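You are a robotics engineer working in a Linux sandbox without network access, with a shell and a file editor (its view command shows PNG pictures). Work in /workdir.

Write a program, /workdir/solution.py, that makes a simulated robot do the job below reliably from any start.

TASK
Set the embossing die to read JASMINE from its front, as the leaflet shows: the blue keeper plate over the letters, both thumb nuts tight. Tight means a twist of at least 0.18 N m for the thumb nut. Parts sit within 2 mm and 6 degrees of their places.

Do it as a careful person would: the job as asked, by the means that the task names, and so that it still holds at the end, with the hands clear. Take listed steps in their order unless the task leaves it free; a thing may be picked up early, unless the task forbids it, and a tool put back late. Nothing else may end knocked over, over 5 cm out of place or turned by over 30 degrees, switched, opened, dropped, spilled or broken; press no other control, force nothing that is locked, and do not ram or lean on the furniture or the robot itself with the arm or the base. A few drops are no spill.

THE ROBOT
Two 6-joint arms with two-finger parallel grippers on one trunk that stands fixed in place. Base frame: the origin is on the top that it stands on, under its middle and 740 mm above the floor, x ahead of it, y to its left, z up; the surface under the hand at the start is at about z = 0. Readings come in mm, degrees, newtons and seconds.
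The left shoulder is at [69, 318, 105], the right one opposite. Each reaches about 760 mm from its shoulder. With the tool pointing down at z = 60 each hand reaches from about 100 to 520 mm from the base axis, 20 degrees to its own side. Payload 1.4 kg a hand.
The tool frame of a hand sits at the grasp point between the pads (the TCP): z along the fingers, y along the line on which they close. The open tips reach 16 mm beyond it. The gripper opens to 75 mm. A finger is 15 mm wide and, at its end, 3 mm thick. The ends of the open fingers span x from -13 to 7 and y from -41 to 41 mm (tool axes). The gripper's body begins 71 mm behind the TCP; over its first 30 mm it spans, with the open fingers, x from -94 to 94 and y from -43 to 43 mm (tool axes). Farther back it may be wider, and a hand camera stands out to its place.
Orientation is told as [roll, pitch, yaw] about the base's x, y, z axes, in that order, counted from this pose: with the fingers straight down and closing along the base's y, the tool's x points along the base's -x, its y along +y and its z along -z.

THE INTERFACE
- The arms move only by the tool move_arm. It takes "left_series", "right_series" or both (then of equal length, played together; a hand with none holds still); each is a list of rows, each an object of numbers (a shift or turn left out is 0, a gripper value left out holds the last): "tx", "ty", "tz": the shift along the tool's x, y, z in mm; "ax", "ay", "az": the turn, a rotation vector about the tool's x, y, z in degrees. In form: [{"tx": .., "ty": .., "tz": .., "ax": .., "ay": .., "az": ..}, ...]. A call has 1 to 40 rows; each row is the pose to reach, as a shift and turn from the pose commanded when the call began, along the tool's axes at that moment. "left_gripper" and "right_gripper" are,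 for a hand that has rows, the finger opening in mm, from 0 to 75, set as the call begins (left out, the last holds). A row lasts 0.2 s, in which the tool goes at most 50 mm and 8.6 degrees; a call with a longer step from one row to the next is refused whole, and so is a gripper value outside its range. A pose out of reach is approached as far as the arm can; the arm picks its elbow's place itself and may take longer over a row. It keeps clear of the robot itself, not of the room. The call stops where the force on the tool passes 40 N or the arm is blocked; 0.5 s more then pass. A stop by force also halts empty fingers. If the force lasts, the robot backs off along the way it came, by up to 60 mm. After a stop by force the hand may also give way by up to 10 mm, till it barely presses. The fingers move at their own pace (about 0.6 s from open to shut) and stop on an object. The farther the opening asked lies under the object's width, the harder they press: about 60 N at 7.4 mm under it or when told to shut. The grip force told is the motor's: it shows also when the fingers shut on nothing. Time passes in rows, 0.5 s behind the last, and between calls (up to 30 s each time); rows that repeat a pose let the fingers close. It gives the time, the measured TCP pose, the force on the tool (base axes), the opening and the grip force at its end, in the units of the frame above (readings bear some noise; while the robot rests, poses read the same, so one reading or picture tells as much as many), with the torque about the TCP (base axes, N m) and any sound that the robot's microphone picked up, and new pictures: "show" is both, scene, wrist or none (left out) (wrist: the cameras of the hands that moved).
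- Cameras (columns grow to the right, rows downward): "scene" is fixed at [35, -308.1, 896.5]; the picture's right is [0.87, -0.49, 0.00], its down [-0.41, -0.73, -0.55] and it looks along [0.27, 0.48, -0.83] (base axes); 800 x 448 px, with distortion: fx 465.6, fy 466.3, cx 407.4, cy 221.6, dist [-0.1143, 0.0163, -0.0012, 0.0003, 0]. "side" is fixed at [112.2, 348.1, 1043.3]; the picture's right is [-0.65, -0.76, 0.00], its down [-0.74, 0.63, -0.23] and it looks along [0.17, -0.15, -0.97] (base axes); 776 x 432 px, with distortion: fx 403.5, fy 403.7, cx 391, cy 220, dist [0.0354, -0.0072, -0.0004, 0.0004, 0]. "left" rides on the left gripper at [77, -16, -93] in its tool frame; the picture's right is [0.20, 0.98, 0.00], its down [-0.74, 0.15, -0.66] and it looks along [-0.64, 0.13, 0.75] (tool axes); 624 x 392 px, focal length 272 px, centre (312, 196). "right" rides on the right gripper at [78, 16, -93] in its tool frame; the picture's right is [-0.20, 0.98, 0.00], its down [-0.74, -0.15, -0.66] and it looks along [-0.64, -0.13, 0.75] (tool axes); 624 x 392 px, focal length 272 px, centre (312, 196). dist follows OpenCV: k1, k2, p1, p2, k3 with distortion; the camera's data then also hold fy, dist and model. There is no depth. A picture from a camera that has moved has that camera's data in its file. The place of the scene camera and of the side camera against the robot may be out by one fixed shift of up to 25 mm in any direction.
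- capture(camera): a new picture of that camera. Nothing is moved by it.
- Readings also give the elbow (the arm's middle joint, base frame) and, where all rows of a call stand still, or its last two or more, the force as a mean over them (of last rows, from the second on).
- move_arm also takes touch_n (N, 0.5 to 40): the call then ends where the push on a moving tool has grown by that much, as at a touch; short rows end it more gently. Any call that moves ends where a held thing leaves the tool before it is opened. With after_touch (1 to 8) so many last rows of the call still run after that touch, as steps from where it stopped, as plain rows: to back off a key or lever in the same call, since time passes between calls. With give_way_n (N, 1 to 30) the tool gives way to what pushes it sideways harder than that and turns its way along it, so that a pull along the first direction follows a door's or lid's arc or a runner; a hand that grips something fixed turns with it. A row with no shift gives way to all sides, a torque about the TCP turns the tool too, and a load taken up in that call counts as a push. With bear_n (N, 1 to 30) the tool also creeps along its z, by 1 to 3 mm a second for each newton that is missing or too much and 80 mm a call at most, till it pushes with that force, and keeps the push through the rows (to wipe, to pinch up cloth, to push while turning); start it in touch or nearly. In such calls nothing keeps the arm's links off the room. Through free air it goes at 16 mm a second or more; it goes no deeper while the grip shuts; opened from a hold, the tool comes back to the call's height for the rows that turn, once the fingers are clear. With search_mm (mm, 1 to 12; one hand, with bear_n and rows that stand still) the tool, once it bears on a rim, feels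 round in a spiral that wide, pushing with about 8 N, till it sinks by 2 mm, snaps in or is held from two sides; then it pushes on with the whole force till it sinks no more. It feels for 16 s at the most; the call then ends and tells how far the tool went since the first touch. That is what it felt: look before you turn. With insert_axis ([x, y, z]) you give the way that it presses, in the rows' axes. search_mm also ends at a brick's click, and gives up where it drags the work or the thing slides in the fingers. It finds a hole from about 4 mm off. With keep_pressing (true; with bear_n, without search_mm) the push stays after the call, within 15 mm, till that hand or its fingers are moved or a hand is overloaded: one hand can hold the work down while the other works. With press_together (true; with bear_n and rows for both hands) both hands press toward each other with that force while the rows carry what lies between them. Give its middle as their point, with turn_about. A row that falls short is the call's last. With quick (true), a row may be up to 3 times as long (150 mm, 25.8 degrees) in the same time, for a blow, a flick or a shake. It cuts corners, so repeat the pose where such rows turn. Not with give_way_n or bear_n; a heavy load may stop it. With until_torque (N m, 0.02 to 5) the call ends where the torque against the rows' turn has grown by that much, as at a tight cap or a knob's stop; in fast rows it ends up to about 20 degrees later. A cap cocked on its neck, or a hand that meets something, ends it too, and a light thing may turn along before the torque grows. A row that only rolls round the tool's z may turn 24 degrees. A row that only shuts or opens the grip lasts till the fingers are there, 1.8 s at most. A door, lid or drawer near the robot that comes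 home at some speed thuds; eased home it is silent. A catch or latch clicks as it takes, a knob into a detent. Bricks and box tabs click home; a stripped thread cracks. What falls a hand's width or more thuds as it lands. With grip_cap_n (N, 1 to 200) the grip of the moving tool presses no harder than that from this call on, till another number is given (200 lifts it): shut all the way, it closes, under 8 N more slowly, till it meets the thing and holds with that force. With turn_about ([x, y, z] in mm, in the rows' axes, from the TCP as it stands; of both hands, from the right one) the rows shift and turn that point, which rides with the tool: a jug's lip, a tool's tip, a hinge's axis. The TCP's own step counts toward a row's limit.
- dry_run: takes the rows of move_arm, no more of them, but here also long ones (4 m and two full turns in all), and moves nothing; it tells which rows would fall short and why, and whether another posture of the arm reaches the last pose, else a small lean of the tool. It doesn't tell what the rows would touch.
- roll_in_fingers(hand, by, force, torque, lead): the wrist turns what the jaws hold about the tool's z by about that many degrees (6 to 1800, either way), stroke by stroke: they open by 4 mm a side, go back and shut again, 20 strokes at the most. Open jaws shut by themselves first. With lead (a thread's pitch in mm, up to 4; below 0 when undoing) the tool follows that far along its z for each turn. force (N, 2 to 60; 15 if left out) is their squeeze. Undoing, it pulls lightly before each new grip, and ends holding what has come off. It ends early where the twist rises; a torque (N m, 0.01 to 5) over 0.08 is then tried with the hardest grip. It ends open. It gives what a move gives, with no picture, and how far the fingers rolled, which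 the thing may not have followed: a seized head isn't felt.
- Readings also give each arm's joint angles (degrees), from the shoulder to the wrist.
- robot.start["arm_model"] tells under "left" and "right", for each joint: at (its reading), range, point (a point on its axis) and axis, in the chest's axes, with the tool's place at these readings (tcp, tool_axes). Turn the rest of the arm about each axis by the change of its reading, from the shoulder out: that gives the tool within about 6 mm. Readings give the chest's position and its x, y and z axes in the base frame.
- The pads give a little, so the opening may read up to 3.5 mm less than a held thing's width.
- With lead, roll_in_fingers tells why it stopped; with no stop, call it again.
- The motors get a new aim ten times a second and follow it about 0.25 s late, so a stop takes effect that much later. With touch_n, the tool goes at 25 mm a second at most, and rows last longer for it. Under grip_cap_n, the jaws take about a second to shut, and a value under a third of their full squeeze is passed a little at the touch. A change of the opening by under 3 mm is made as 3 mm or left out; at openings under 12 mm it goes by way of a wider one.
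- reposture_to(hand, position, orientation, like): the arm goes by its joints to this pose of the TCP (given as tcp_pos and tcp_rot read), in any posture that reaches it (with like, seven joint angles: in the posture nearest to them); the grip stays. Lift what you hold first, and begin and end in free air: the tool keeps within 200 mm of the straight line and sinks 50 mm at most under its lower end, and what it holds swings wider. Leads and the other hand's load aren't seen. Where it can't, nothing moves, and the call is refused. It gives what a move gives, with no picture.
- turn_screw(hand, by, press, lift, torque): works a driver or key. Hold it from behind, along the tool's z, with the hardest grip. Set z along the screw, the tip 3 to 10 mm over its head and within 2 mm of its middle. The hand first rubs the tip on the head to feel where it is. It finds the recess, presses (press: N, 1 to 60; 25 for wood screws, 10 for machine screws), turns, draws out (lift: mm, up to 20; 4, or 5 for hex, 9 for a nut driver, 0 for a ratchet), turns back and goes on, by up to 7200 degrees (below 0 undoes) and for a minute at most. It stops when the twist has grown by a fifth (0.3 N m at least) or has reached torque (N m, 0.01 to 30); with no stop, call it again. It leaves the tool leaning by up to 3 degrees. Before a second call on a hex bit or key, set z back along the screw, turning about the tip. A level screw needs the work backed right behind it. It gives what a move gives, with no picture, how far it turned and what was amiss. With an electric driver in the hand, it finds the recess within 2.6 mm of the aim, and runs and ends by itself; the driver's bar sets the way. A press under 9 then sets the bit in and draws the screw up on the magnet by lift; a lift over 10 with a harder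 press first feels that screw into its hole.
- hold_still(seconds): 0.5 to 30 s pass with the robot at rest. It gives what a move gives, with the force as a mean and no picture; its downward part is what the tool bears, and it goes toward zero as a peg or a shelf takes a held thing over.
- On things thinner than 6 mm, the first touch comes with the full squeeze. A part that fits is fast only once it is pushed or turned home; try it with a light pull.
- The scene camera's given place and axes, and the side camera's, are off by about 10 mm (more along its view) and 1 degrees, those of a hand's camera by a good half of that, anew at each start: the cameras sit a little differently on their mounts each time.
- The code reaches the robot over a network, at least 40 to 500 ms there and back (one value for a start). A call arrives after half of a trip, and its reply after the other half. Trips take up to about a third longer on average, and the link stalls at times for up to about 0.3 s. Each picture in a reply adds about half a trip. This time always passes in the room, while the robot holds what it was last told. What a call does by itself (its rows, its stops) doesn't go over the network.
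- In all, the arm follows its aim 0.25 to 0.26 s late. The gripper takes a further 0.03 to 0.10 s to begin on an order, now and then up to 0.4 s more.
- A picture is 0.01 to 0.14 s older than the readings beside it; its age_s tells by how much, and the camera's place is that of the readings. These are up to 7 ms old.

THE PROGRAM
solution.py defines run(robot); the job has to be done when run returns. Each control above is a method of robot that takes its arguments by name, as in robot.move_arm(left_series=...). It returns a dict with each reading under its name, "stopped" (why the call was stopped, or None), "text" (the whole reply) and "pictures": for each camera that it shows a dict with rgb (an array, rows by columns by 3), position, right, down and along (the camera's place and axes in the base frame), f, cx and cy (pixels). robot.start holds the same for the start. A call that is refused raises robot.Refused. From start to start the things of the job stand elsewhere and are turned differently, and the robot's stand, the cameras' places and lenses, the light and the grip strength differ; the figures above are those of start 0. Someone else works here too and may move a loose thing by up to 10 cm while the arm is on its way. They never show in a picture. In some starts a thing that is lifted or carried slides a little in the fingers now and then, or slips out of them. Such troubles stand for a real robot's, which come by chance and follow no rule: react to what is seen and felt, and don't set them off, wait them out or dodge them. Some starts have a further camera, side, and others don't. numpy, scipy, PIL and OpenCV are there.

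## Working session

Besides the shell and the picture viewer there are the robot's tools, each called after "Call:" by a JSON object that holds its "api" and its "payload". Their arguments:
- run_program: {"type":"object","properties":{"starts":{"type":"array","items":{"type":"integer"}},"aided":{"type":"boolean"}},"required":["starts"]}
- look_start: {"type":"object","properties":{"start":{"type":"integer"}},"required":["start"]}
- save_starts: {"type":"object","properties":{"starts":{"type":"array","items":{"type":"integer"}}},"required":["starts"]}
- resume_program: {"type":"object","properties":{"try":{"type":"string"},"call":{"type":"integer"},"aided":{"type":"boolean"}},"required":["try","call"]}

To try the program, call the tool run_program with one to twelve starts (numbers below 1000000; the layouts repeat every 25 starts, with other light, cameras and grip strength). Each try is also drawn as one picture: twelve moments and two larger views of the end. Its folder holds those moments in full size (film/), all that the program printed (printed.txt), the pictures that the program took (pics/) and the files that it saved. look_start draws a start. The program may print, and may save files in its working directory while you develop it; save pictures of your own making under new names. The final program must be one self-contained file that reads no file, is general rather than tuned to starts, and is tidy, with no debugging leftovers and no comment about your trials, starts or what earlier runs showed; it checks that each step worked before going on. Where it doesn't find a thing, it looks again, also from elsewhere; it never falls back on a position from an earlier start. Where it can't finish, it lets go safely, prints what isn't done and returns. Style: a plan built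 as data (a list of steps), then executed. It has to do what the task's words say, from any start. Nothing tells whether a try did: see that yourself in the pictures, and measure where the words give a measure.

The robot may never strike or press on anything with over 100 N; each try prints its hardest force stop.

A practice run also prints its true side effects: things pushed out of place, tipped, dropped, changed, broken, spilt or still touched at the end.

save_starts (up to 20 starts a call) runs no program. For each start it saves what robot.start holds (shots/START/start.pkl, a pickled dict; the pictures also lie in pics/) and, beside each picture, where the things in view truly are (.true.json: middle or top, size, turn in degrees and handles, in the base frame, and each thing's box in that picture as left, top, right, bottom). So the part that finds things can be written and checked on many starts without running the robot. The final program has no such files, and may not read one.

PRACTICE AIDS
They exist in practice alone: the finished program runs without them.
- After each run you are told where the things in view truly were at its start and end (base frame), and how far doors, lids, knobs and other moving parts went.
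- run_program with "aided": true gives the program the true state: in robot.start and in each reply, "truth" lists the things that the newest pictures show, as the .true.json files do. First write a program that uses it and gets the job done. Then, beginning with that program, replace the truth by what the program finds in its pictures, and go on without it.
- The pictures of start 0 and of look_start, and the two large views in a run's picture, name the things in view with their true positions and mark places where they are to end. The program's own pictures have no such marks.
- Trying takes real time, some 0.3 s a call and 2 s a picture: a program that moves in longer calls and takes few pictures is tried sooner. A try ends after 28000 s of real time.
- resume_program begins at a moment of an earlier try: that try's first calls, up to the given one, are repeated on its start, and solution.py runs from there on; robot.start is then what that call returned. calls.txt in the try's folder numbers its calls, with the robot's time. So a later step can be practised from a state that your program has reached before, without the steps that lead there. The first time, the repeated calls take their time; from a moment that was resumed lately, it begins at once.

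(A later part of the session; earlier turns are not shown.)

```bash
cd /workdir; ls; ls src dev; wc -l src/*.py dev/*.py
```

```text
dev
pics
runs
shots
solution.py
src
start0
dev:
__pycache__
blk.pkl
c1.png
c2.png
crop.py
d0.py
d1.py
dbg.py
dies.pkl
dies2.pkl
dims.py
f_left.png
f_right.png
fing.pkl
fing.py
fing2.py
h.py
k0.py
kin.py
lay.py
layouts.pkl
lib.py
m.png
m2.png
mont.py
ov.py
ov0.png
ov1.png
ov2.png
t1.py
t10.py
t11.py
t12.py
t13.py
t2.py
t3.out
t3.py
t4.py
t5.py
t5b.py
t6.py
t7.py
t8.py
t9.py
v0.py
x1.py
x10.py
x2.py
x3.py
x4.py
x5.py
x6.py
x7.py
x8.py
x9.py

src:
10_geo.py
20_arm.py
30_view.py
32_edges.py
34_shapes.py
36_fingers.py
40_room.py
50_hand.py
60_grasp.py
    89 src/10_geo.py
    44 src/20_arm.py
   136 src/30_view.py
   129 src/32_edges.py
   131 src/34_shapes.py
    53 src/36_fingers.py
   100 src/40_room.py
   265 src/50_hand.py
    69 src/60_grasp.py
     9 dev/crop.py
    22 dev/d0.py
    15 dev/d1.py
    42 dev/dbg.py
    23 dev/dims.py
    18 dev/fing.py
    77 dev/fing2.py
    52 dev/h.py
    25 dev/k0.py
    60 dev/kin.py
    32 dev/lay.py
    37 dev/lib.py
     6 dev/mont.py
     8 dev/ov.py
    15 dev/t1.py
    17 dev/t10.py
    16 dev/t11.py
    15 dev/t12.py
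    16 dev/t13.py
     9 dev/t2.py
    28 dev/t3.py
     8 dev/t4.py
    32 dev/t5.py
     6 dev/t5b.py
    29 dev/t6.py
    11 dev/t7.py
    58 dev/t8.py
    49 dev/t9.py
    36 dev/v0.py
    43 dev/x1.py
    20 dev/x10.py
    78 dev/x2.py
    39 dev/x3.py
    47 dev/x4.py
    27 dev/x5.py
    18 dev/x6.py
    19 dev/x7.py
    12 dev/x8.py
    34 dev/x9.py
  2124 total
```

```bash
cd /workdir; cat src/10_geo.py src/20_arm.py src/30_view.py
```

```text
import itertools

import cv2
import numpy as np
from scipy.optimize import least_squares, linear_sum_assignment
from scipy.sparse.csgraph import dijkstra
from scipy.spatial.transform import Rotation

# ---------------------------------------------------------------- poses (mm, degrees, 4 x 4 matrices, also in stacks)

UP = np.array([0.0, 0.0, 1.0])
TOOL_DOWN = np.diag([-1.0, 1.0, -1.0])


def rot(vector):
    vector = np.radians(np.asarray(vector, float))
    angle = np.linalg.norm(vector, axis=-1)[..., None, None] + 1e-12
    cross = np.zeros(vector.shape + (3,))
    cross[..., [2, 0, 1], [1, 2, 0]], cross[..., [1, 2, 0], [2, 0, 1]] = vector, -vector
    return np.eye(3) + np.sin(angle) / angle * cross + (1 - np.cos(angle)) / angle ** 2 * cross @ cross


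def rot_vector(matrix):
    matrix = matrix[..., :3, :3]
    return np.degrees(Rotation.from_matrix(matrix.reshape(-1, 3, 3)).as_rotvec()).reshape(matrix.shape[:-1])


def pose(position=(0, 0, 0), axes=np.eye(3)):
    result = np.zeros(np.broadcast_shapes(np.shape(position)[:-1], np.shape(axes)[:-2]) + (4, 4))
    result[..., :3, :3], result[..., :3, 3], result[..., 3, 3] = axes, position, 1
    return result


def flat(x, y, z, yaw=0.0):
    """A level pose."""
    return pose(np.stack(np.broadcast_arrays(x, y, z), -1), rot(np.multiply.outer(yaw, UP)))


def inverse(p):
    return np.linalg.inv(p)


def apply(p, points):
    points = np.asarray(points, float)
    return points @ np.swapaxes(p[..., :3, :3], -1, -2) + (p[..., None, :3, 3] if p.ndim > 2 and points.ndim > 1
                                                           else p[..., :3, 3])


def shifted(p, shift):
    """The pose moved along the base's axes."""
    return pose(p[..., :3, 3] + np.asarray(shift, float), p[..., :3, :3])


def nudge(step):
    """The small pose for six numbers: a shift and a rotation vector."""
    return pose(step[..., :3], rot(step[..., 3:6]))


def gap(a, b):
    """Shift and turn, along the base's axes, that lead from pose a to pose b."""
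    turn = rot_vector(b[..., :3, :3] @ np.swapaxes(a[..., :3, :3], -1, -2))
    return np.concatenate([b[..., :3, 3] - a[..., :3, 3], turn], -1)


def moved(p, step):
    """The pose after a shift and a turn about its own origin, both along the base's axes."""
    return pose(p[..., :3, 3] + step[..., :3], rot(step[..., 3:6]) @ p[..., :3, :3])


def yaw_of(p):
    return np.degrees(np.arctan2(p[1, 0], p[0, 0]))


def lean_of(p):
    return np.degrees(np.arccos(np.clip(p[2, 2], -1, 1)))


def wrap(angle, period=360.0):
    return (angle + period / 2) % period - period / 2


def norm(vector):
    return float(np.linalg.norm(vector))


def grid(xs, ys, z):
    return np.array([(x, y, z) for x in xs for y in ys], float)


# ---------------------------------------------------------------- the arms' geometry

SIDES = {"left": 1, "right": -1}
JOINT_LIMITS = np.array([[-148, 173], [-88, 118], [2, 175], [-88, 88], [2, 178], [-118, 118]], float)
JOINT_ZEROS = np.array([0, 0, 90, 0, 90, 0.0])
FLANGE = pose((131, 0, -44), np.array([[0, 0, 1], [0, 1, 0], [-1, 0, 0]]))


def joint_layout(side):
    """Where each joint sits on the link before it, and its axis."""
    s = SIDES[side]
    return (np.array([(60, 300 * s, 105), (20, 0, 0), (0, 0, 264), (245, 0, 60), (74, 0, 0), (35.3, 0, 0)]),
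            np.array([(0, 0, -s), (0, 1, 0), (0, 1, 0), (0, 1, 0), (0, 0, s), (-s, 0, 0)], float))


def link_poses(side, joints):
    """The poses of the six links and of the tool."""
    places, axes = joint_layout(side)
    steps = pose(places, rot(axes * (joints - JOINT_ZEROS)[..., None]))
    links = list(itertools.accumulate(np.moveaxis(steps, -3, 0), np.matmul))
    return links + [links[-1] @ FLANGE]


def solve_joints(side, tool):
    """The joint angles, elbow up, for a pose of the tool; NaN where it is out of reach."""
    s, x, z = SIDES[side], tool[..., :3, 0], tool[..., :3, 2]
    wrist = tool[..., :3, 3] - 166.3 * z - 44 * x - joint_layout(side)[0][0]
    swing = np.arctan2(wrist[..., 1], wrist[..., 0])
    outward = np.stack([np.cos(swing), np.sin(swing), 0 * swing], -1)
    yaw = np.arcsin(np.clip((z * np.cross(UP, outward)).sum(-1), -1, 1))
    pitch = np.arctan2(-z[..., 2], (z * outward).sum(-1))
    out = np.hypot(wrist[..., 0], wrist[..., 1]) - 20 - 74 * np.cos(pitch)
    up = wrist[..., 2] + 74 * np.sin(pitch)
    upper, fore = 264.0, np.hypot(245, 60)
    cosine = (out ** 2 + up ** 2 - upper ** 2 - fore ** 2) / (2 * upper * fore)
    bend = np.arccos(np.where(np.abs(cosine) <= 1, cosine, np.nan))
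    shoulder = np.arctan2(out, up) - np.arctan2(fore * np.sin(bend), upper + fore * np.cos(bend))
    elbow = bend + np.arctan2(60, 245)
    back = np.sin(pitch)[..., None] * outward + np.cos(pitch)[..., None] * UP
    roll = np.arctan2((x * np.cross(back, z)).sum(-1), -(x * back).sum(-1))
    return np.degrees(np.stack([-s * swing, shoulder, elbow, pitch - shoulder - elbow + np.pi / 2,
                                np.pi / 2 + s * yaw, -s * roll], -1))


# ---------------------------------------------------------------- pictures

def ramp(values, low, high):
    return np.clip((values - low) / (high - low), 0, 1).astype(np.float32)


class View:
    """A picture with its camera, and maps that tell how much each pixel looks like each material."""

    def __init__(self, picture, camera=None):
        self.rgb = np.asarray(picture["rgb"], np.float32)
        self.focal = np.array([picture["f"], picture.get("fy", picture["f"])], float)
        self.centre = np.array([picture["cx"], picture["cy"]], float) - 0.5
        self.dist = np.resize(np.r_[np.ravel(picture.get("dist", [])), np.zeros(5)], 5)
        told = pose(picture["position"], np.array([picture[k] for k in ("right", "down", "along")]).T)
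        self.camera = told if camera is None else camera
        self.clear = np.ones(self.rgb.shape[:2], np.float32)
        self.soft = cv2.GaussianBlur(self.rgb, (0, 0), 0.7)
        self.maps = {}

    def pixels(self, points):
        """Pixels of points that are given in the camera's own axes."""
        depth = np.maximum(points[..., 2], 1e-3)
        x, y = points[..., 0] / depth, points[..., 1] / depth
        if self.dist.any():
            k1, k2, p1, p2, k3 = self.dist
            r = np.minimum(x * x + y * y, 2.0)
            gain = 1 + r * (k1 + r * (k2 + r * k3))
            x, y = x * gain + 2 * p1 * x * y + p2 * (r + 2 * x * x), y * gain + p1 * (r + 2 * y * y) + 2 * p2 * x * y
        return np.clip(np.stack([x, y], -1) * self.focal + self.centre, -1e4, 1e4)

    def project(self, points):
        return self.pixels(apply(inverse(self.camera), points))

    def on_level(self, pixel, z):
        """Where the ray of a hand camera's pixel meets the level z."""
        ray = self.camera[:3, :3] @ np.r_[(np.asarray(pixel) - self.centre) / self.focal, 1.0]
        return self.camera[:3, 3] + ray * (z - self.camera[2, 3]) / min(ray[2], -1e-3)

    @staticmethod
    def sample(image, pixels):
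        pixels = np.asarray(pixels, np.float32)
        table = pixels if pixels.ndim == 3 else pixels.reshape(1, -1, 2)
        values = cv2.remap(image, table, None, cv2.INTER_LINEAR)
        return values if pixels.ndim == 3 else values[0]

    def looks(self, material, points):
        return self.sample(self.map(material), self.project(points))

    def map(self, material):
        if not self.maps:
            self.sort_colours()
        return self.clear if material == "clear" else self.maps[material]

    def sort_colours(self):
        """Colours count against that of the green top, which cancels the camera's cast."""
        log = cv2.GaussianBlur(np.log(self.soft + 10), (0, 0), 0.6)
        red, blue, light = log[..., 0] - log[..., 1], log[..., 2] - log[..., 1], log[..., 1]
        green = -(red + blue) / 2
        lit = (light > np.percentile(light, 35)) & (np.abs(red - blue) < 0.25) & (green < 0.2)
        top = lit & (green > np.percentile(green[lit], 90) - 0.035)
        red, blue, light = red - np.median(red[top]), blue - np.median(blue[top]), light - np.median(light[top])
        table = 1 - ramp(np.hypot(red, blue), 0.045, 0.11)
        plain = (1 - table) * (1 - ramp(np.hypot(red - 0.09, blue - 0.12), 0.14, 0.25))
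        maps = {"table": table,
                "grey": plain * ramp(blue - red, -0.04, 0.0) * ramp(light, -1.25, -0.85),
                "paper": plain * ramp(red - blue, -0.03, 0.02) * ramp(light, -0.6, -0.25),
                "blue": ramp(blue - red, 0.35, 0.7),
                "brass": ramp(-blue, 0.3, 0.6) * (1 - ramp(red + 0.45 * blue, 0.1, 0.25)) * ramp(red, 0.0, 0.1),
                "red": ramp(red + np.minimum(blue, 0), 0.2, 0.45),
                "dark": 1 - ramp(light, -1.15, -0.6),
                "ink": ramp(red - blue, 0.06, 0.2) * ramp(light, -1.0, -0.3),
                "light": light}
        self.maps = {name: (values * self.clear).astype(np.float32) for name, values in maps.items()}


def search(view, pattern, centre, span, step, yaws, count=1, apart=40.0):
    """The best level places [(score, x, y, yaw)] of a pattern: a list of (material, weight, points at one height)."""
    reach = int(max(np.linalg.norm(points[:, :2], axis=1).max() for _, _, points in pattern) / step) + 2
    half = np.ceil(np.broadcast_to(span, 2) / step).astype(int)
    xs, ys = (centre[k] + step * np.arange(-half[k] - reach, half[k] + reach + 1) for k in (0, 1))
    cells = np.stack(np.meshgrid(xs, ys, [0.0], indexing="ij"), -1)[:, :, 0]
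    layers = [view.looks(material, cells + points[0, 2] * UP) for material, _, points in pattern]
    best = np.full(tuple(2 * half + 1), -np.inf)
    best_yaw = np.zeros_like(best)
    for yaw in yaws:
        score = 0
        for layer, (_, weight, points) in zip(layers, pattern):
            kernel = np.zeros((2 * reach + 1,) * 2, np.float32)
            at = np.rint(points @ rot((0, 0, yaw)).T / step).astype(int) + reach
            np.add.at(kernel, (at[:, 0], at[:, 1]), weight / len(points))
            score = score + cv2.matchTemplate(layer, kernel, cv2.TM_CCORR)
        best_yaw[score > best] = yaw
        best = np.maximum(best, score)
    xs, ys = xs[reach:-reach], ys[reach:-reach]
    found = []
    for _ in range(count):
        i, j = np.unravel_index(np.argmax(best), best.shape)
        found.append((float(best[i, j]), xs[i], ys[j], best_yaw[i, j]))
        best[np.hypot(xs[:, None] - xs[i], ys[None] - ys[j]) < apart] = -np.inf
    return found


def patch(half_x, half_y, z, hole=(0, 0), step=3.0):
    """Points that fill a level rectangle, but for one in its middle."""
    points = grid(*(np.linspace(-h, h, int(2 * h / step) + 1) if h else [0] for h in (half_x, half_y)), z)
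    return points[(np.abs(points[:, 0]) >= hole[0]) | (np.abs(points[:, 1]) >= hole[1])]


def ring(inner, outer, z):
    points = patch(outer, outer, z, step=1.5)
    radius = np.linalg.norm(points[:, :2], axis=1)
    return points[(radius >= inner) & (radius <= outer)]


def leaflet_line(z, x0, x1):
    """Points across the leaning leaflet at one height, on both sides of its middle."""
    xs = np.arange(x0, x1, 6.0)
    return grid(np.r_[-xs, xs], [(z - 133) * 0.49], z)


PATTERNS = {
    "die": [("grey", 0.6, patch(122, 29, 22)), ("grey", 0.1, patch(138, 10, 5, hole=(128, 99))),
            ("table", 0.35, patch(120, 56, 10, hole=(999, 40))), ("table", 0.15, patch(168, 40, 10, hole=(150, 99))),
            ("table", -0.5, patch(122, 29, 22)), ("grey", -0.2, patch(120, 50, 10, hole=(999, 38)))],
    "tray": [("grey", 0.45, patch(136, 64, 10)), ("table", -0.5, patch(136, 64, 10)),
             ("table", 0.55, patch(160, 87, 7, hole=(146, 73))), ("dark", 0.2, patch(105, 40, 20))],
    "plate": [("blue", 0.8, patch(122, 22, 22, hole=(74, 12))), ("blue", -0.3, patch(66, 4, 20)),
              ("blue", -0.6, patch(142, 44, 20, hole=(130, 31))), ("table", 0.2, patch(142, 48, 10, hole=(132, 36)))],
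    "nut": [("brass", 0.7, ring(4, 12, 14)), ("brass", -0.7, ring(24, 32, 10)), ("table", 0.3, ring(24, 36, 10))],
    "leaflet": [("paper", 0.2, leaflet_line(z, 0, 205)) for z in (8, 70, 135, 200, 259)]
               + [("paper", -0.1, leaflet_line(z, 218, 250)) for z in (40, 135, 230)]
               + [("paper", -0.25, leaflet_line(282, 0, 205)), ("table", 0.25, leaflet_line(-14, 0, 205))],
}
```

```bash
cd /workdir; cat src/32_edges.py src/34_shapes.py src/36_fingers.py src/40_room.py
```

```text
# ---------------------------------------------------------------- fitting a shape's edges to a picture

LIGHT, GREEN, BLUE, BRASS, ANY = range(5)
CUES = np.array([[0.3, 0.45, 0.25], [-0.6, 1.7, -1.1], [-1.0, 0.0, 1.0], [0.75, 0.15, -0.9], [0.3, 0.45, 0.25]])


def edge(a, b, side, cue=LIGHT, step=2.5, weight=1.0):
    """Samples of a straight edge: point, tangent, the way in which the cue rises, cue and weight."""
    a, b = np.array(a, float), np.array(b, float)
    length = norm(b - a)
    count = max(1, int((length - 1.5) / step))
    samples = np.tile([*(a + b) / 2, *(b - a) / length, *side, cue, weight], (count, 1))
    samples[:, :3] += (np.arange(count) - (count - 1) / 2)[:, None] * step * samples[:, 3:6]
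    return samples


def rectangle(x0, x1, y0, y1, z, outward, cue=LIGHT, step=2.5, weight=1.0):
    """The four edges of a level rectangle; the cue rises outward (1) or inward (-1)."""
    corners = [(x0, y0, z), (x1, y0, z), (x1, y1, z), (x0, y1, z)]
    sides = outward * np.array([(0, -1, 0), (1, 0, 0), (0, 1, 0), (-1, 0, 0)])
    return np.vstack([edge(corners[k], corners[(k + 1) % 4], sides[k], cue, step, weight) for k in range(4)])


def circle(x, radius, z, outward, cue, count=24, weight=1.0):
    angles = np.arange(count) * 2 * np.pi / count
    return np.array([[x + radius * c, radius * s, z, -s, c, 0, outward * c, outward * s, 0, cue, weight]
                     for c, s in zip(np.cos(angles), np.sin(angles))])


def flanks(x, radius, z0, z1, eye, outward, cue, step=2.0, weight=1.0):
    """The two outlines of an upright cylinder, seen from eye."""
    toward = np.arctan2(eye[1], eye[0] - x)
    spread = np.arccos(min(1.0, radius / max(np.hypot(eye[1], eye[0] - x), 1e-6)))
    ways = [np.array([np.cos(toward + s * spread), np.sin(toward + s * spread), 0]) for s in (-1, 1)]
    return np.vstack([edge(radius * w + (x, 0, z0), radius * w + (x, 0, z1), outward * w, cue, step, weight)
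                      for w in ways])


def behind_boxes(points, eye, boxes, margin=-0.05):
    """Which points are hidden from the eye by boxes (x0, x1, y0, y1, z0, z1)."""
    boxes = np.asarray(boxes, float).reshape(-1, 3, 2)
    rays = eye - points
    rays = np.where(np.abs(rays) < 1e-9, 1e-9, rays)[:, None]
    a, b = (boxes[:, :, 0] - margin - points[:, None]) / rays, (boxes[:, :, 1] + margin - points[:, None]) / rays
    enter, leave = np.minimum(a, b).max(-1), np.maximum(a, b).min(-1)
    return ((enter < leave) & (leave > 0) & (enter < 1)).any(1)


def seek_edges(view, samples, reach):
    """For edge samples in the camera's axes: their normals in the picture, how far along them
    the edge truly lies, and how plain it is."""
    at = view.pixels(samples[:, :3])
    along = view.pixels(samples[:, :3] + 0.1 * samples[:, 3:6]) - at
    along /= np.linalg.norm(along, axis=1, keepdims=True) + 1e-12
    normals = along[:, ::-1] * (1, -1)
    rising = ((view.pixels(samples[:, :3] + 0.1 * samples[:, 6:9]) - at) * normals).sum(1)
    normals *= np.where(rising < 0, -1, 1)[:, None]
    offsets = np.arange(-int(2 * reach) - 2, int(2 * reach) + 3) / 2
    lines = at[:, None] + offsets[None, :, None] * normals[:, None]
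    colours = sum(view.sample(view.soft, lines + shift * along[:, None]) for shift in (-1.5, -0.5, 0.5, 1.5)) / 4
    cues = samples[:, 9].astype(int)
    profiles = (colours * CUES[cues][:, None]).sum(-1)
    slopes = (profiles[:, 2:] - profiles[:, :-2]) / (colours.mean((1, 2))[:, None] + 25)
    slopes[cues == ANY] = np.abs(slopes[cues == ANY])
    offsets = offsets[2:-2]
    before, middle, after = slopes[:, :-2], slopes[:, 1:-1], slopes[:, 2:]
    peaks = np.where((middle >= before) & (middle > after), np.maximum(middle, 0), 0)
    pick = np.argmax(np.sqrt(peaks) * np.exp(-0.5 * (offsets / reach) ** 2), 1)
    rows = np.arange(len(pick))
    a, b, c = before[rows, pick], middle[rows, pick], after[rows, pick]
    distance = offsets[pick] + 0.25 * np.clip((a - c) / np.minimum(a - 2 * b + c, -1e-9), -1, 1)
    return at, normals, distance, peaks[rows, pick]


def placed(samples, p):
    result = samples.copy()
    result[:, :3] = apply(p, samples[:, :3])
    result[:, 3:6], result[:, 6:9] = samples[:, 3:6] @ p[:3, :3].T, samples[:, 6:9] @ p[:3, :3].T
    return result


class Fit:
    """A fitted pose with its information matrix (shift and turn about its origin, base axes),
    the share of edge samples that agree, and their number."""

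    def __init__(self, where, information, share, count):
        self.pose, self.information, self.share, self.count = where, information, share, count


def fit(views, shape, guess, spread, reaches=(7, 5, 3.5, 2.5, 2), hidden=None, noise=0.5):
    """Move a shape from its guessed pose onto its edges in the views. shape(eye, view) gives the edge samples
    seen from eye, spread tells how far off the guess may be, hidden(points, eye) what other things hide."""
    prior = np.diag(1 / np.asarray(spread, float) ** 2) if np.ndim(spread) == 1 else spread
    where, information, agree = guess, np.zeros((6, 6)), np.zeros(0)
    for reach in reaches:
        found = []
        for view in views:
            eye = view.camera[:3, 3]
            samples = shape(apply(inverse(where), eye), view)
            points = apply(where, samples[:, :3])
            keep = view.looks("clear", points) > 0.99
            if hidden is not None:
                keep &= ~hidden(points, eye)
            if keep.sum() > 3:
                samples = samples[keep]
                at, normals, distance, plain = seek_edges(view, placed(samples, inverse(view.camera) @ where), reach)
                weights = samples[:, 10] * ramp(plain, 0.012, 0.06)
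                found.append((view, samples[:, :3], at + normals * distance[:, None], normals, weights))
        if not found:
            break
        normals, weights = np.vstack([f[3] for f in found]), np.concatenate([f[4] for f in found])
        for _ in range(4):
            misses, slopes = [], []
            for view, points, targets, across, _ in found:
                points = apply(where, points)
                at = view.project(points)
                misses.append(((targets - at) * across).sum(1))
                slope = np.stack([((view.project(points + 0.01 * axis) - at) * across).sum(1) * 100
                                  for axis in np.eye(3)], 1)
                slopes.append(np.c_[slope, np.radians(np.cross(points - where[:3, 3], slope))])
            misses, slopes = np.concatenate(misses), np.vstack(slopes)
            trust = weights / (1 + (misses / (0.1 + 0.22 * reach)) ** 2) ** 1.5 / noise ** 2
            information = slopes.T @ (slopes * trust[:, None])
            step = np.linalg.solve(information + prior, slopes.T @ (trust * misses) + prior @ gap(where, guess))
            where = moved(where, step)
        agree = (np.abs(misses) < 0.8) & (weights > 0.1)
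    return Fit(where, information, float(agree.mean()) if len(agree) else 0.0, int(agree.sum()))


# ---------------------------------------------------------------- the shapes of the parts and of the fingers

# The die: origin in the middle of its top, x from the first pocket to the last, its front at -y.
DIE_TOP, DIE_HALF = 24.0, (126.0, 32.0)
POCKETS, POCKET_HALF, POCKET_DEPTH = [20.0 * k for k in range(-3, 4)], (8.88, 12.88), 10.0
STUDS, STUD_RADIUS, STUD_HEIGHT = (-106.0, 106.0), 3.85, 26.0


def die_boxes():
    (length, width), (a, b) = DIE_HALF, POCKET_HALF
    walls = [-length] + [x + s * a for x in POCKETS for s in (-1, 1)] + [length]
    return ([(-length, length, -width, width, -DIE_TOP, -POCKET_DEPTH)]
            + [(-length, length, y0, y1, -POCKET_DEPTH - 1, 0) for y0, y1 in ((-width, -b), (b, width))]
            + [(x0, x1, -b - 1, b + 1, -POCKET_DEPTH - 1, 0) for x0, x1 in zip(walls[::2], walls[1::2])])


def die_shape(eye, view):
    (length, width), (a, b) = DIE_HALF, POCKET_HALF
    parts = []
    for k, side in enumerate([(0, -1, 0), (1, 0, 0), (0, 1, 0), (-1, 0, 0)]):
        corners = [(-length, -width), (length, -width), (length, width), (-length, width)]
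        (x0, y0), (x1, y1) = corners[k], corners[(k + 1) % 4]
        facing = np.dot(side, eye - (x0, y0, 0)) > 0
        parts.append(edge((x0, y0, 0), (x1, y1, 0), side, ANY if facing else GREEN, 3.0))
        if facing and side[0] == 0:
            parts.append(edge((x0, y0, 0.7 - DIE_TOP), (x1, y1, 0.7 - DIE_TOP), side, ANY, 4.0, 0.5))
    for x in POCKETS:
        parts += [rectangle(x - a, x + a, -b, b, 0, 1), rectangle(x - a, x + a, -b, b, -POCKET_DEPTH, -1, weight=0.5)]
    samples = np.vstack(parts)
    posts = [(x - 5, x + 5, -5, 5, 0, STUD_HEIGHT + 1) for x in STUDS]
    samples = samples[~behind_boxes(samples[:, :3], eye, die_boxes() + posts)]
    return np.vstack([samples] + [flanks(x, STUD_RADIUS, 4, STUD_HEIGHT - 1, eye, 1, ANY) for x in STUDS])


# A letter block: origin in the middle of its sole, x to the letter's right, y to its top.
BLOCK_BOXES = [(-8, 8, -12, 12, 0, 8.3), (-8, 8, -9, 9, 7, 26)]
BLOCK_SECTION = [(-12, 0), (12, 0), (12, 8.3), (9, 8.3), (9, 26), (-9, 26), (-9, 8.3), (-12, 8.3)]
LETTER_TOP, STROKE = 28.85, 1.3
STROKES = {
    "J": [[(-0.8, 6.2), (4.3, 6.2), (4.3, -2.5), (3, -5.2), (0, -6.2), (-3, -5.2), (-4.5, -2.5)]],
    "A": [[(-5.2, -6.2), (0, 6.2), (5.2, -6.2)], [(-3.4, -2), (3.4, -2)]],
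    "S": [[(4.3, 4), (2.5, 5.8), (0, 6.2), (-3, 5.5), (-4.4, 3.3), (-3, 1), (3, -1), (4.4, -3.3), (3, -5.5),
           (0, -6.2), (-2.5, -5.8), (-4.3, -4)]],
    "M": [[(-5.2, -6.2), (-5.2, 6.2), (0, -2), (5.2, 6.2), (5.2, -6.2)]],
    "I": [[(-2.6, 6.2), (2.6, 6.2)], [(0, 6.2), (0, -6.2)], [(-2.6, -6.2), (2.6, -6.2)]],
    "N": [[(-4.6, -6.2), (-4.6, 6.2), (4.6, -6.2), (4.6, 6.2)]],
    "E": [[(4.3, 6.2), (-4.5, 6.2), (-4.5, -6.2), (4.3, -6.2)], [(-4.5, 0), (3, 0)]],
    "T": [[(-5, 6.2), (5, 6.2)], [(0, 6.2), (0, -6.2)]],
    "O": [[(5.2 * np.cos(a), 6.2 * np.sin(a)) for a in np.linspace(0, 2 * np.pi, 13)]],
    "L": [[(-4, 6.2), (-4, -6.2), (4.3, -6.2)]],
}


def stroke_ends(letter):
    return np.array([(a, b) for line in STROKES[letter] for a, b in zip(line, line[1:])], float)


def stroke_distance(letter, points):
    ends = stroke_ends(letter)
    way, to = ends[:, 1] - ends[:, 0], points[:, None, :2] - ends[:, 0]
    along = np.clip((to * way).sum(-1) / (way * way).sum(-1), 0, 1)
    return np.linalg.norm(to - along[..., None] * way, axis=-1).min(1)


def letter_edges(letter, eye):
    """The outline of a raised letter, on the sides that face away from the eye."""
    parts = []
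    for a, b in stroke_ends(letter):
        across = np.r_[(b - a)[::-1] * (1, -1), 0] / norm(b - a)
        for side in (across, -across):
            weight = 0.7 if side @ eye < 0.25 * eye[2] else 0.15
            parts.append(edge((*a, LETTER_TOP) + STROKE * side, (*b, LETTER_TOP) + STROKE * side, -side,
                              step=1.8, weight=weight))
    samples = np.vstack(parts)
    return samples[stroke_distance(letter, samples) > STROKE - 0.1]


def block_shape(letter=None, outline=LIGHT):
    corners = list(zip(BLOCK_SECTION, BLOCK_SECTION[1:] + BLOCK_SECTION[:1]))
    normals = [np.array([0, z1 - z0, y0 - y1]) / np.hypot(z1 - z0, y1 - y0) for (y0, z0), (y1, z1) in corners]

    def shape(eye, view):
        parts = []
        for k, ((y0, z0), (y1, z1)) in enumerate(corners):
            seen, seen_before = (normals[n] @ (eye - (0, y0, z0)) > 0 for n in (k, k - 1))
            if seen and seen_before:
                parts.append(edge((-8, y0, z0), (8, y0, z0), normals[k] - normals[k - 1], ANY, 2, 0.4))
            elif seen != seen_before and k not in (3, 6):
                parts.append(edge((-8, y0, z0), (8, y0, z0), normals[k - 1 if seen else k], outline, 2))
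            for x in (-8, 8):
                end_seen = x * eye[0] > 64
                if seen != end_seen:
                    parts.append(edge((x, y0, z0), (x, y1, z1), normals[k] if end_seen else (x / 8, 0, 0), outline, 2))
                elif seen:
                    parts.append(edge((x, y0, z0), (x, y1, z1), normals[k] - (x / 8, 0, 0), ANY, 2, 0.3))
        samples = np.vstack(parts)
        samples = samples[~behind_boxes(samples[:, :3], eye, BLOCK_BOXES + [(-4.5, 4.5, -6, 6, 26.5, LETTER_TOP)])]
        return np.vstack([samples, letter_edges(letter, eye)]) if letter and eye[2] > 40 else samples
    return shape


# The keeper plate and the thumb nut: origin in the middle of the underside.
PLATE_HALF, PLATE_TOP, WINDOW_HALF, PLATE_HOLE = (124.0, 24.0), 8.0, (69.9, 10.3), 4.3
PLATE_BOXES = [(-124, 124, -24, -10.3, 0, 8), (-124, 124, 10.3, 24, 0, 8),
               (-124, -69.9, -11, 11, 0, 8), (69.9, 124, -11, 11, 0, 8)]
NUT_RADIUS, NUT_HUB, NUT_TOP, NUT_HOLE = 14.2, 6.3, 18.0, 4.0


def plate_shape(eye, view):
    parts = []
    for (a, b), outward in ((PLATE_HALF, 1), (WINDOW_HALF, -1)):
        corners = [(-a, -b), (a, -b), (a, b), (-a, b), (-a, -b)]
        for p, q, side in zip(corners, corners[1:], outward * np.array([(0, -1, 0), (1, 0, 0), (0, 1, 0), (-1, 0, 0)])):
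            facing = side @ (eye - (*p, 0)) > 0
            z = 0.3 if facing else PLATE_TOP
            parts.append(edge((*p, z), (*q, z), -side, BLUE, 3))
            if facing:
                parts.append(edge((*p, PLATE_TOP), (*q, PLATE_TOP), -side, ANY, 3, 0.3))
    samples = np.vstack(parts)
    samples = samples[~behind_boxes(samples[:, :3], eye, PLATE_BOXES)]
    return np.vstack([samples] + [circle(x, PLATE_HOLE, PLATE_TOP, 1, ANY, 16) for x in STUDS])


def nut_shape(eye, view):
    top, under = (circle(0, NUT_RADIUS, z, -1, BRASS, 36) for z in (NUT_TOP, NUT_HUB))
    near = ((eye - top[:, :3]) * top[:, 6:9]).sum(1) < 0
    top[near, 9:] = ANY, 0.4
    return np.vstack([top, under[near], circle(0, NUT_HOLE, NUT_TOP, 1, ANY, 16),
                      flanks(0, NUT_RADIUS, NUT_HUB, NUT_TOP, eye, -1, BRASS)])


# A finger: tool axes, y counted outward from its pad.
FINGER_OUTER = np.array([(6.64, 2.81, 14.13), (6.87, 5.53, -2.5), (7.54, 6.8, -12.32), (8.39, 22.75, -52.81)])
FINGER_BACK = np.array([(1.06, 0, 16.45), (-4.84, 0, 16.2), (-17.47, 0, 2.12), (-38.35, 1.29, -21.89),
                        (-53.33, 2.24, -38.79)])
FINGER_FRONT = np.array([(7.13, 0, 14.15), (8.11, 0.08, -0.23), (0.79, 1.27, -29.58), (0.38, 2.69, -58.04)])
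FINGER_TIP = np.array([5.91, 1.0, 16.23])


def finger_shape(eye, view):
    parts = []
    for side in (-1, 1):
        inner = FINGER_BACK if side * eye[1] < view.opening / 2 else FINGER_FRONT
        samples = np.vstack([edge(a, b, (0, way, 0), step=2.0) for line, way in ((FINGER_OUTER, 1), (inner, -1))
                             for a, b in zip(line, line[1:])] + [[*FINGER_TIP, 0, 1, 0, -0.6, 0, 0.8, LIGHT, 3]])
        samples[:, 1] += view.opening / 2
        samples[:, [1, 4, 7]] *= side
        parts.append(samples)
    return np.vstack(parts)


def mask_fingers(view, mount, opening):
    """Strike the gripper's own pixels from a hand camera's view."""
    base = [(x, y, -66) for x in (9, -90) for y in (2, 24)]
    finger = np.vstack([FINGER_OUTER, FINGER_BACK, FINGER_FRONT, FINGER_TIP, base]) + (0, opening / 2, 0)
    body = [(x, y, z) for x in (-94, 14) for y in (-50, 50) for z in (-64, -95)]
    covered = np.zeros(view.clear.shape, np.uint8)
    for points in (finger, finger * (1, -1, 1), body):
        hull = cv2.convexHull(np.rint(view.pixels(apply(inverse(mount), points))).astype(np.int32))
        cv2.fillConvexPoly(covered, hull, 1)
    view.clear = 1 - cv2.dilate(covered, np.ones((7, 7), np.uint8)).astype(np.float32)
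    view.clear[[0, 1, -2, -1]] = view.clear[:, [0, 1, -2, -1]] = 0


def find_mount(views, told):
    """The hand camera's true place on the tool, from the outline of the fingers."""
    across, along = np.arange(-22, 23, 1.5), np.arange(-30, 31, 3)
    shifts = np.stack(np.meshgrid(across, across, along), -1).reshape(-1, 3)
    score = 0
    for view in views[:2]:
        samples = placed(finger_shape(told[:3, 3], view)[::2], inverse(told))
        light = np.log(view.soft.mean(2) + 10)
        outside, inside = (view.sample(light, view.pixels(samples[:, :3] + s * samples[:, 6:9] + shifts[:, None]))
                           for s in (1.5, -1.5))
        score = score + np.clip(outside - inside, -0.5, 0.5).sum(1)
    for view in views:
        view.camera = told
    lever = np.eye(6)
    lever[:3, 3:] = np.radians(np.cross(np.eye(3), told[:3, 3]).T)
    prior = lever.T @ np.diag(1 / np.array([10, 10, 10, 0.6, 0.6, 0.6]) ** 2) @ lever
    result = fit(views, finger_shape, pose(told[:3, :3] @ shifts[np.argmax(score)]), prior, (7, 6, 5, 4, 3, 2, 2))
    return inverse(result.pose) @ told, result.share


# ---------------------------------------------------------------- the things on the bench, and room to move

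SOLIDS = {
    "die": [(-126, 126, -32, 32, -DIE_TOP, 0), (-148, 148, -16, 16, -DIE_TOP, -10)]
           + [(x - 4, x + 4, -4, 4, 0, STUD_HEIGHT) for x in STUDS],
    "tray": [(-140, 140, -68, 68, 0, 4)] + [(-140, 140, y - 3, y + 3, 0, 14) for y in (-65, 65)]
            + [(x - 3, x + 3, -68, 68, 0, 14) for x in (-137, 137)],
    "block": [(-8, 8, -12, 12, 0, 8.3), (-8, 8, -9, 9, 7, 29)],
    "rest": [(-91, 91, -7, 7, 0, 14)] + [(x - 6, x + 6, -36, 36, 0, 14) for x in (-85, 85)],
    "plate": [(-124, 124, -24, 24, 0, PLATE_TOP)],
    "nut": [(-13.5, 13.5, -13.5, 13.5, 0, NUT_TOP)],
    "leaflet": [(-210, 210, -2, 2, -148, 148)],
    "pole": [(-42, 42, -42, 42, 0, 75), (-22, 22, -22, 22, 0, 900)],
}
# Balls (x, y, z, radius) that cover a finger, y counted outward from its pad, and the rest of the hand.
FINGER_BALLS = np.array([(x, y, z, r) for xs, y, z, r in (
    ((4.5, -3), 1.5, 14.3, 2), ((4, -4, -11), 2.3, 6, 3), ((3, -8, -19), 3, -4, 4), ((2, -13, -27), 4, -15, 5.5),
    ((0, -19, -37), 7, -28, 8), ((-3, -26, -48), 10, -43, 11), ((-5, -30, -56, -80), 11, -60, 14)) for x in xs])
HAND_BALLS = np.array([(x, y, -82, 13) for x in (-77, -53, -29, -5) for y in (-35, 35)]
                      + [(x, y, -98, 27) for x in (-66, -20) for y in (-16, 16)]
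                      + [(-44, 0, -130, 42), (-44, 0, -170, 45), (25, 0, -108, 20), (52, 0, -106, 20)]
                      + [(84, y, -95, 11.5) for y in (-20, 0, 20)] + [(72, y, -108, 19) for y in (-15, 15)], float)
LINK_BALLS = [(1, (0, 0, z), 52) for z in (0, 66, 132, 198)] + [(2, (0, 0, 0), 58)] \
    + [(2, (x, 0, 60), 50) for x in (45, 95, 145, 195, 245)] + [(3, (60, 0, 0), 52)]


class Thing:
    """Something on the bench. Its margin tells how far off its pose may be."""

    def __init__(self, kind, where, margin=0.0, letter=None):
        self.kind, self.pose, self.margin, self.letter = kind, where, margin, letter
        self.home = None

    def __str__(self):
        return f"letter {self.letter or 'block'}" if self.kind == "block" else self.kind

    def balls(self):
        """Balls that cover the thing while it is carried."""
        if self.kind == "plate":
            return np.array([(x, y, 4, 6) for x in np.linspace(-119, 119, 13) for y in (-19, 19)])
        return np.array([(0, 0, 9, 13.0), (0, 0, 19 if self.kind == "block" else 9, 12)])

    def distance(self, points):
        boxes = np.array(SOLIDS[self.kind], float).reshape(-1, 3, 2)
        outside = np.abs(apply(inverse(self.pose), points)[..., None, :] - boxes.mean(2)) - np.ptp(boxes, axis=2) / 2
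        distances = np.linalg.norm(np.maximum(outside, 0), axis=-1) + np.minimum(outside.max(-1), 0)
        return distances.min(-1) - self.margin

    def hides(self, points, eye):
        local = inverse(self.pose)
        return behind_boxes(apply(local, points), apply(local, eye), SOLIDS[self.kind], 0.5)


def arm_balls(side, joints, opening, extra=()):
    """Centres and radii of balls that cover an arm; extra balls ride with its tool."""
    links = link_poses(side, np.atleast_2d(joints))
    finger = FINGER_BALLS + (0, opening / 2, 0, 0)
    hand = np.vstack([finger, finger * (1, -1, 1, 1), HAND_BALLS, *extra])
    centres = [apply(links[-1], hand[:, :3])] + [apply(links[k], at)[:, None] for k, at, _ in LINK_BALLS]
    return np.concatenate(centres, 1), np.r_[hand[:, 3], [radius for _, _, radius in LINK_BALLS]]


def clearance(centres, radii, things, others=None, enough=40.0):
    """For each set of balls: how far it keeps from the bench top, the things and other balls."""
    free = np.minimum(centres[..., 2] - radii, enough)
    for thing in things:
        extent = norm(np.abs(np.reshape(SOLIDS[thing.kind], (-1, 3, 2))).max((0, 2))) + thing.margin + enough
        near = np.linalg.norm(centres - thing.pose[:3, 3], axis=-1) - radii < extent
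        if near.any():
            free[near] = np.minimum(free[near], thing.distance(centres[near]) - radii[np.nonzero(near)[1]])
    for centre, radius in zip(*others) if others else ():
        free = np.minimum(free, np.linalg.norm(centres - centre, axis=-1) - radii - radius)
    return free.min(1)


def between(a, b, step):
    return np.linspace(a, b, int(np.abs(b - a).max() / step) + 2)


def shortest_way(nodes, passable):
    """The cheapest chain of passable joint-space legs from the first node to the last, or None."""
    costs = np.linalg.norm((nodes[:, None] - nodes) * (1, 1, 0.8, 0.5, 0.4, 0.25), axis=-1) + 4
    checked = set()
    for _ in range(400):
        total, before = dijkstra(costs, indices=0, return_predecessors=True)
        if not np.isfinite(total[-1]):
            return None
        chain = [len(nodes) - 1]
        while chain[0]:
            chain.insert(0, before[chain[0]])
        for leg in zip(chain, chain[1:]):
            if leg not in checked and not passable(nodes[leg[0]], nodes[leg[1]]):
                costs[leg] = np.inf
                break
            checked.add(leg)
        else:
            return nodes[chain]
    return None
```

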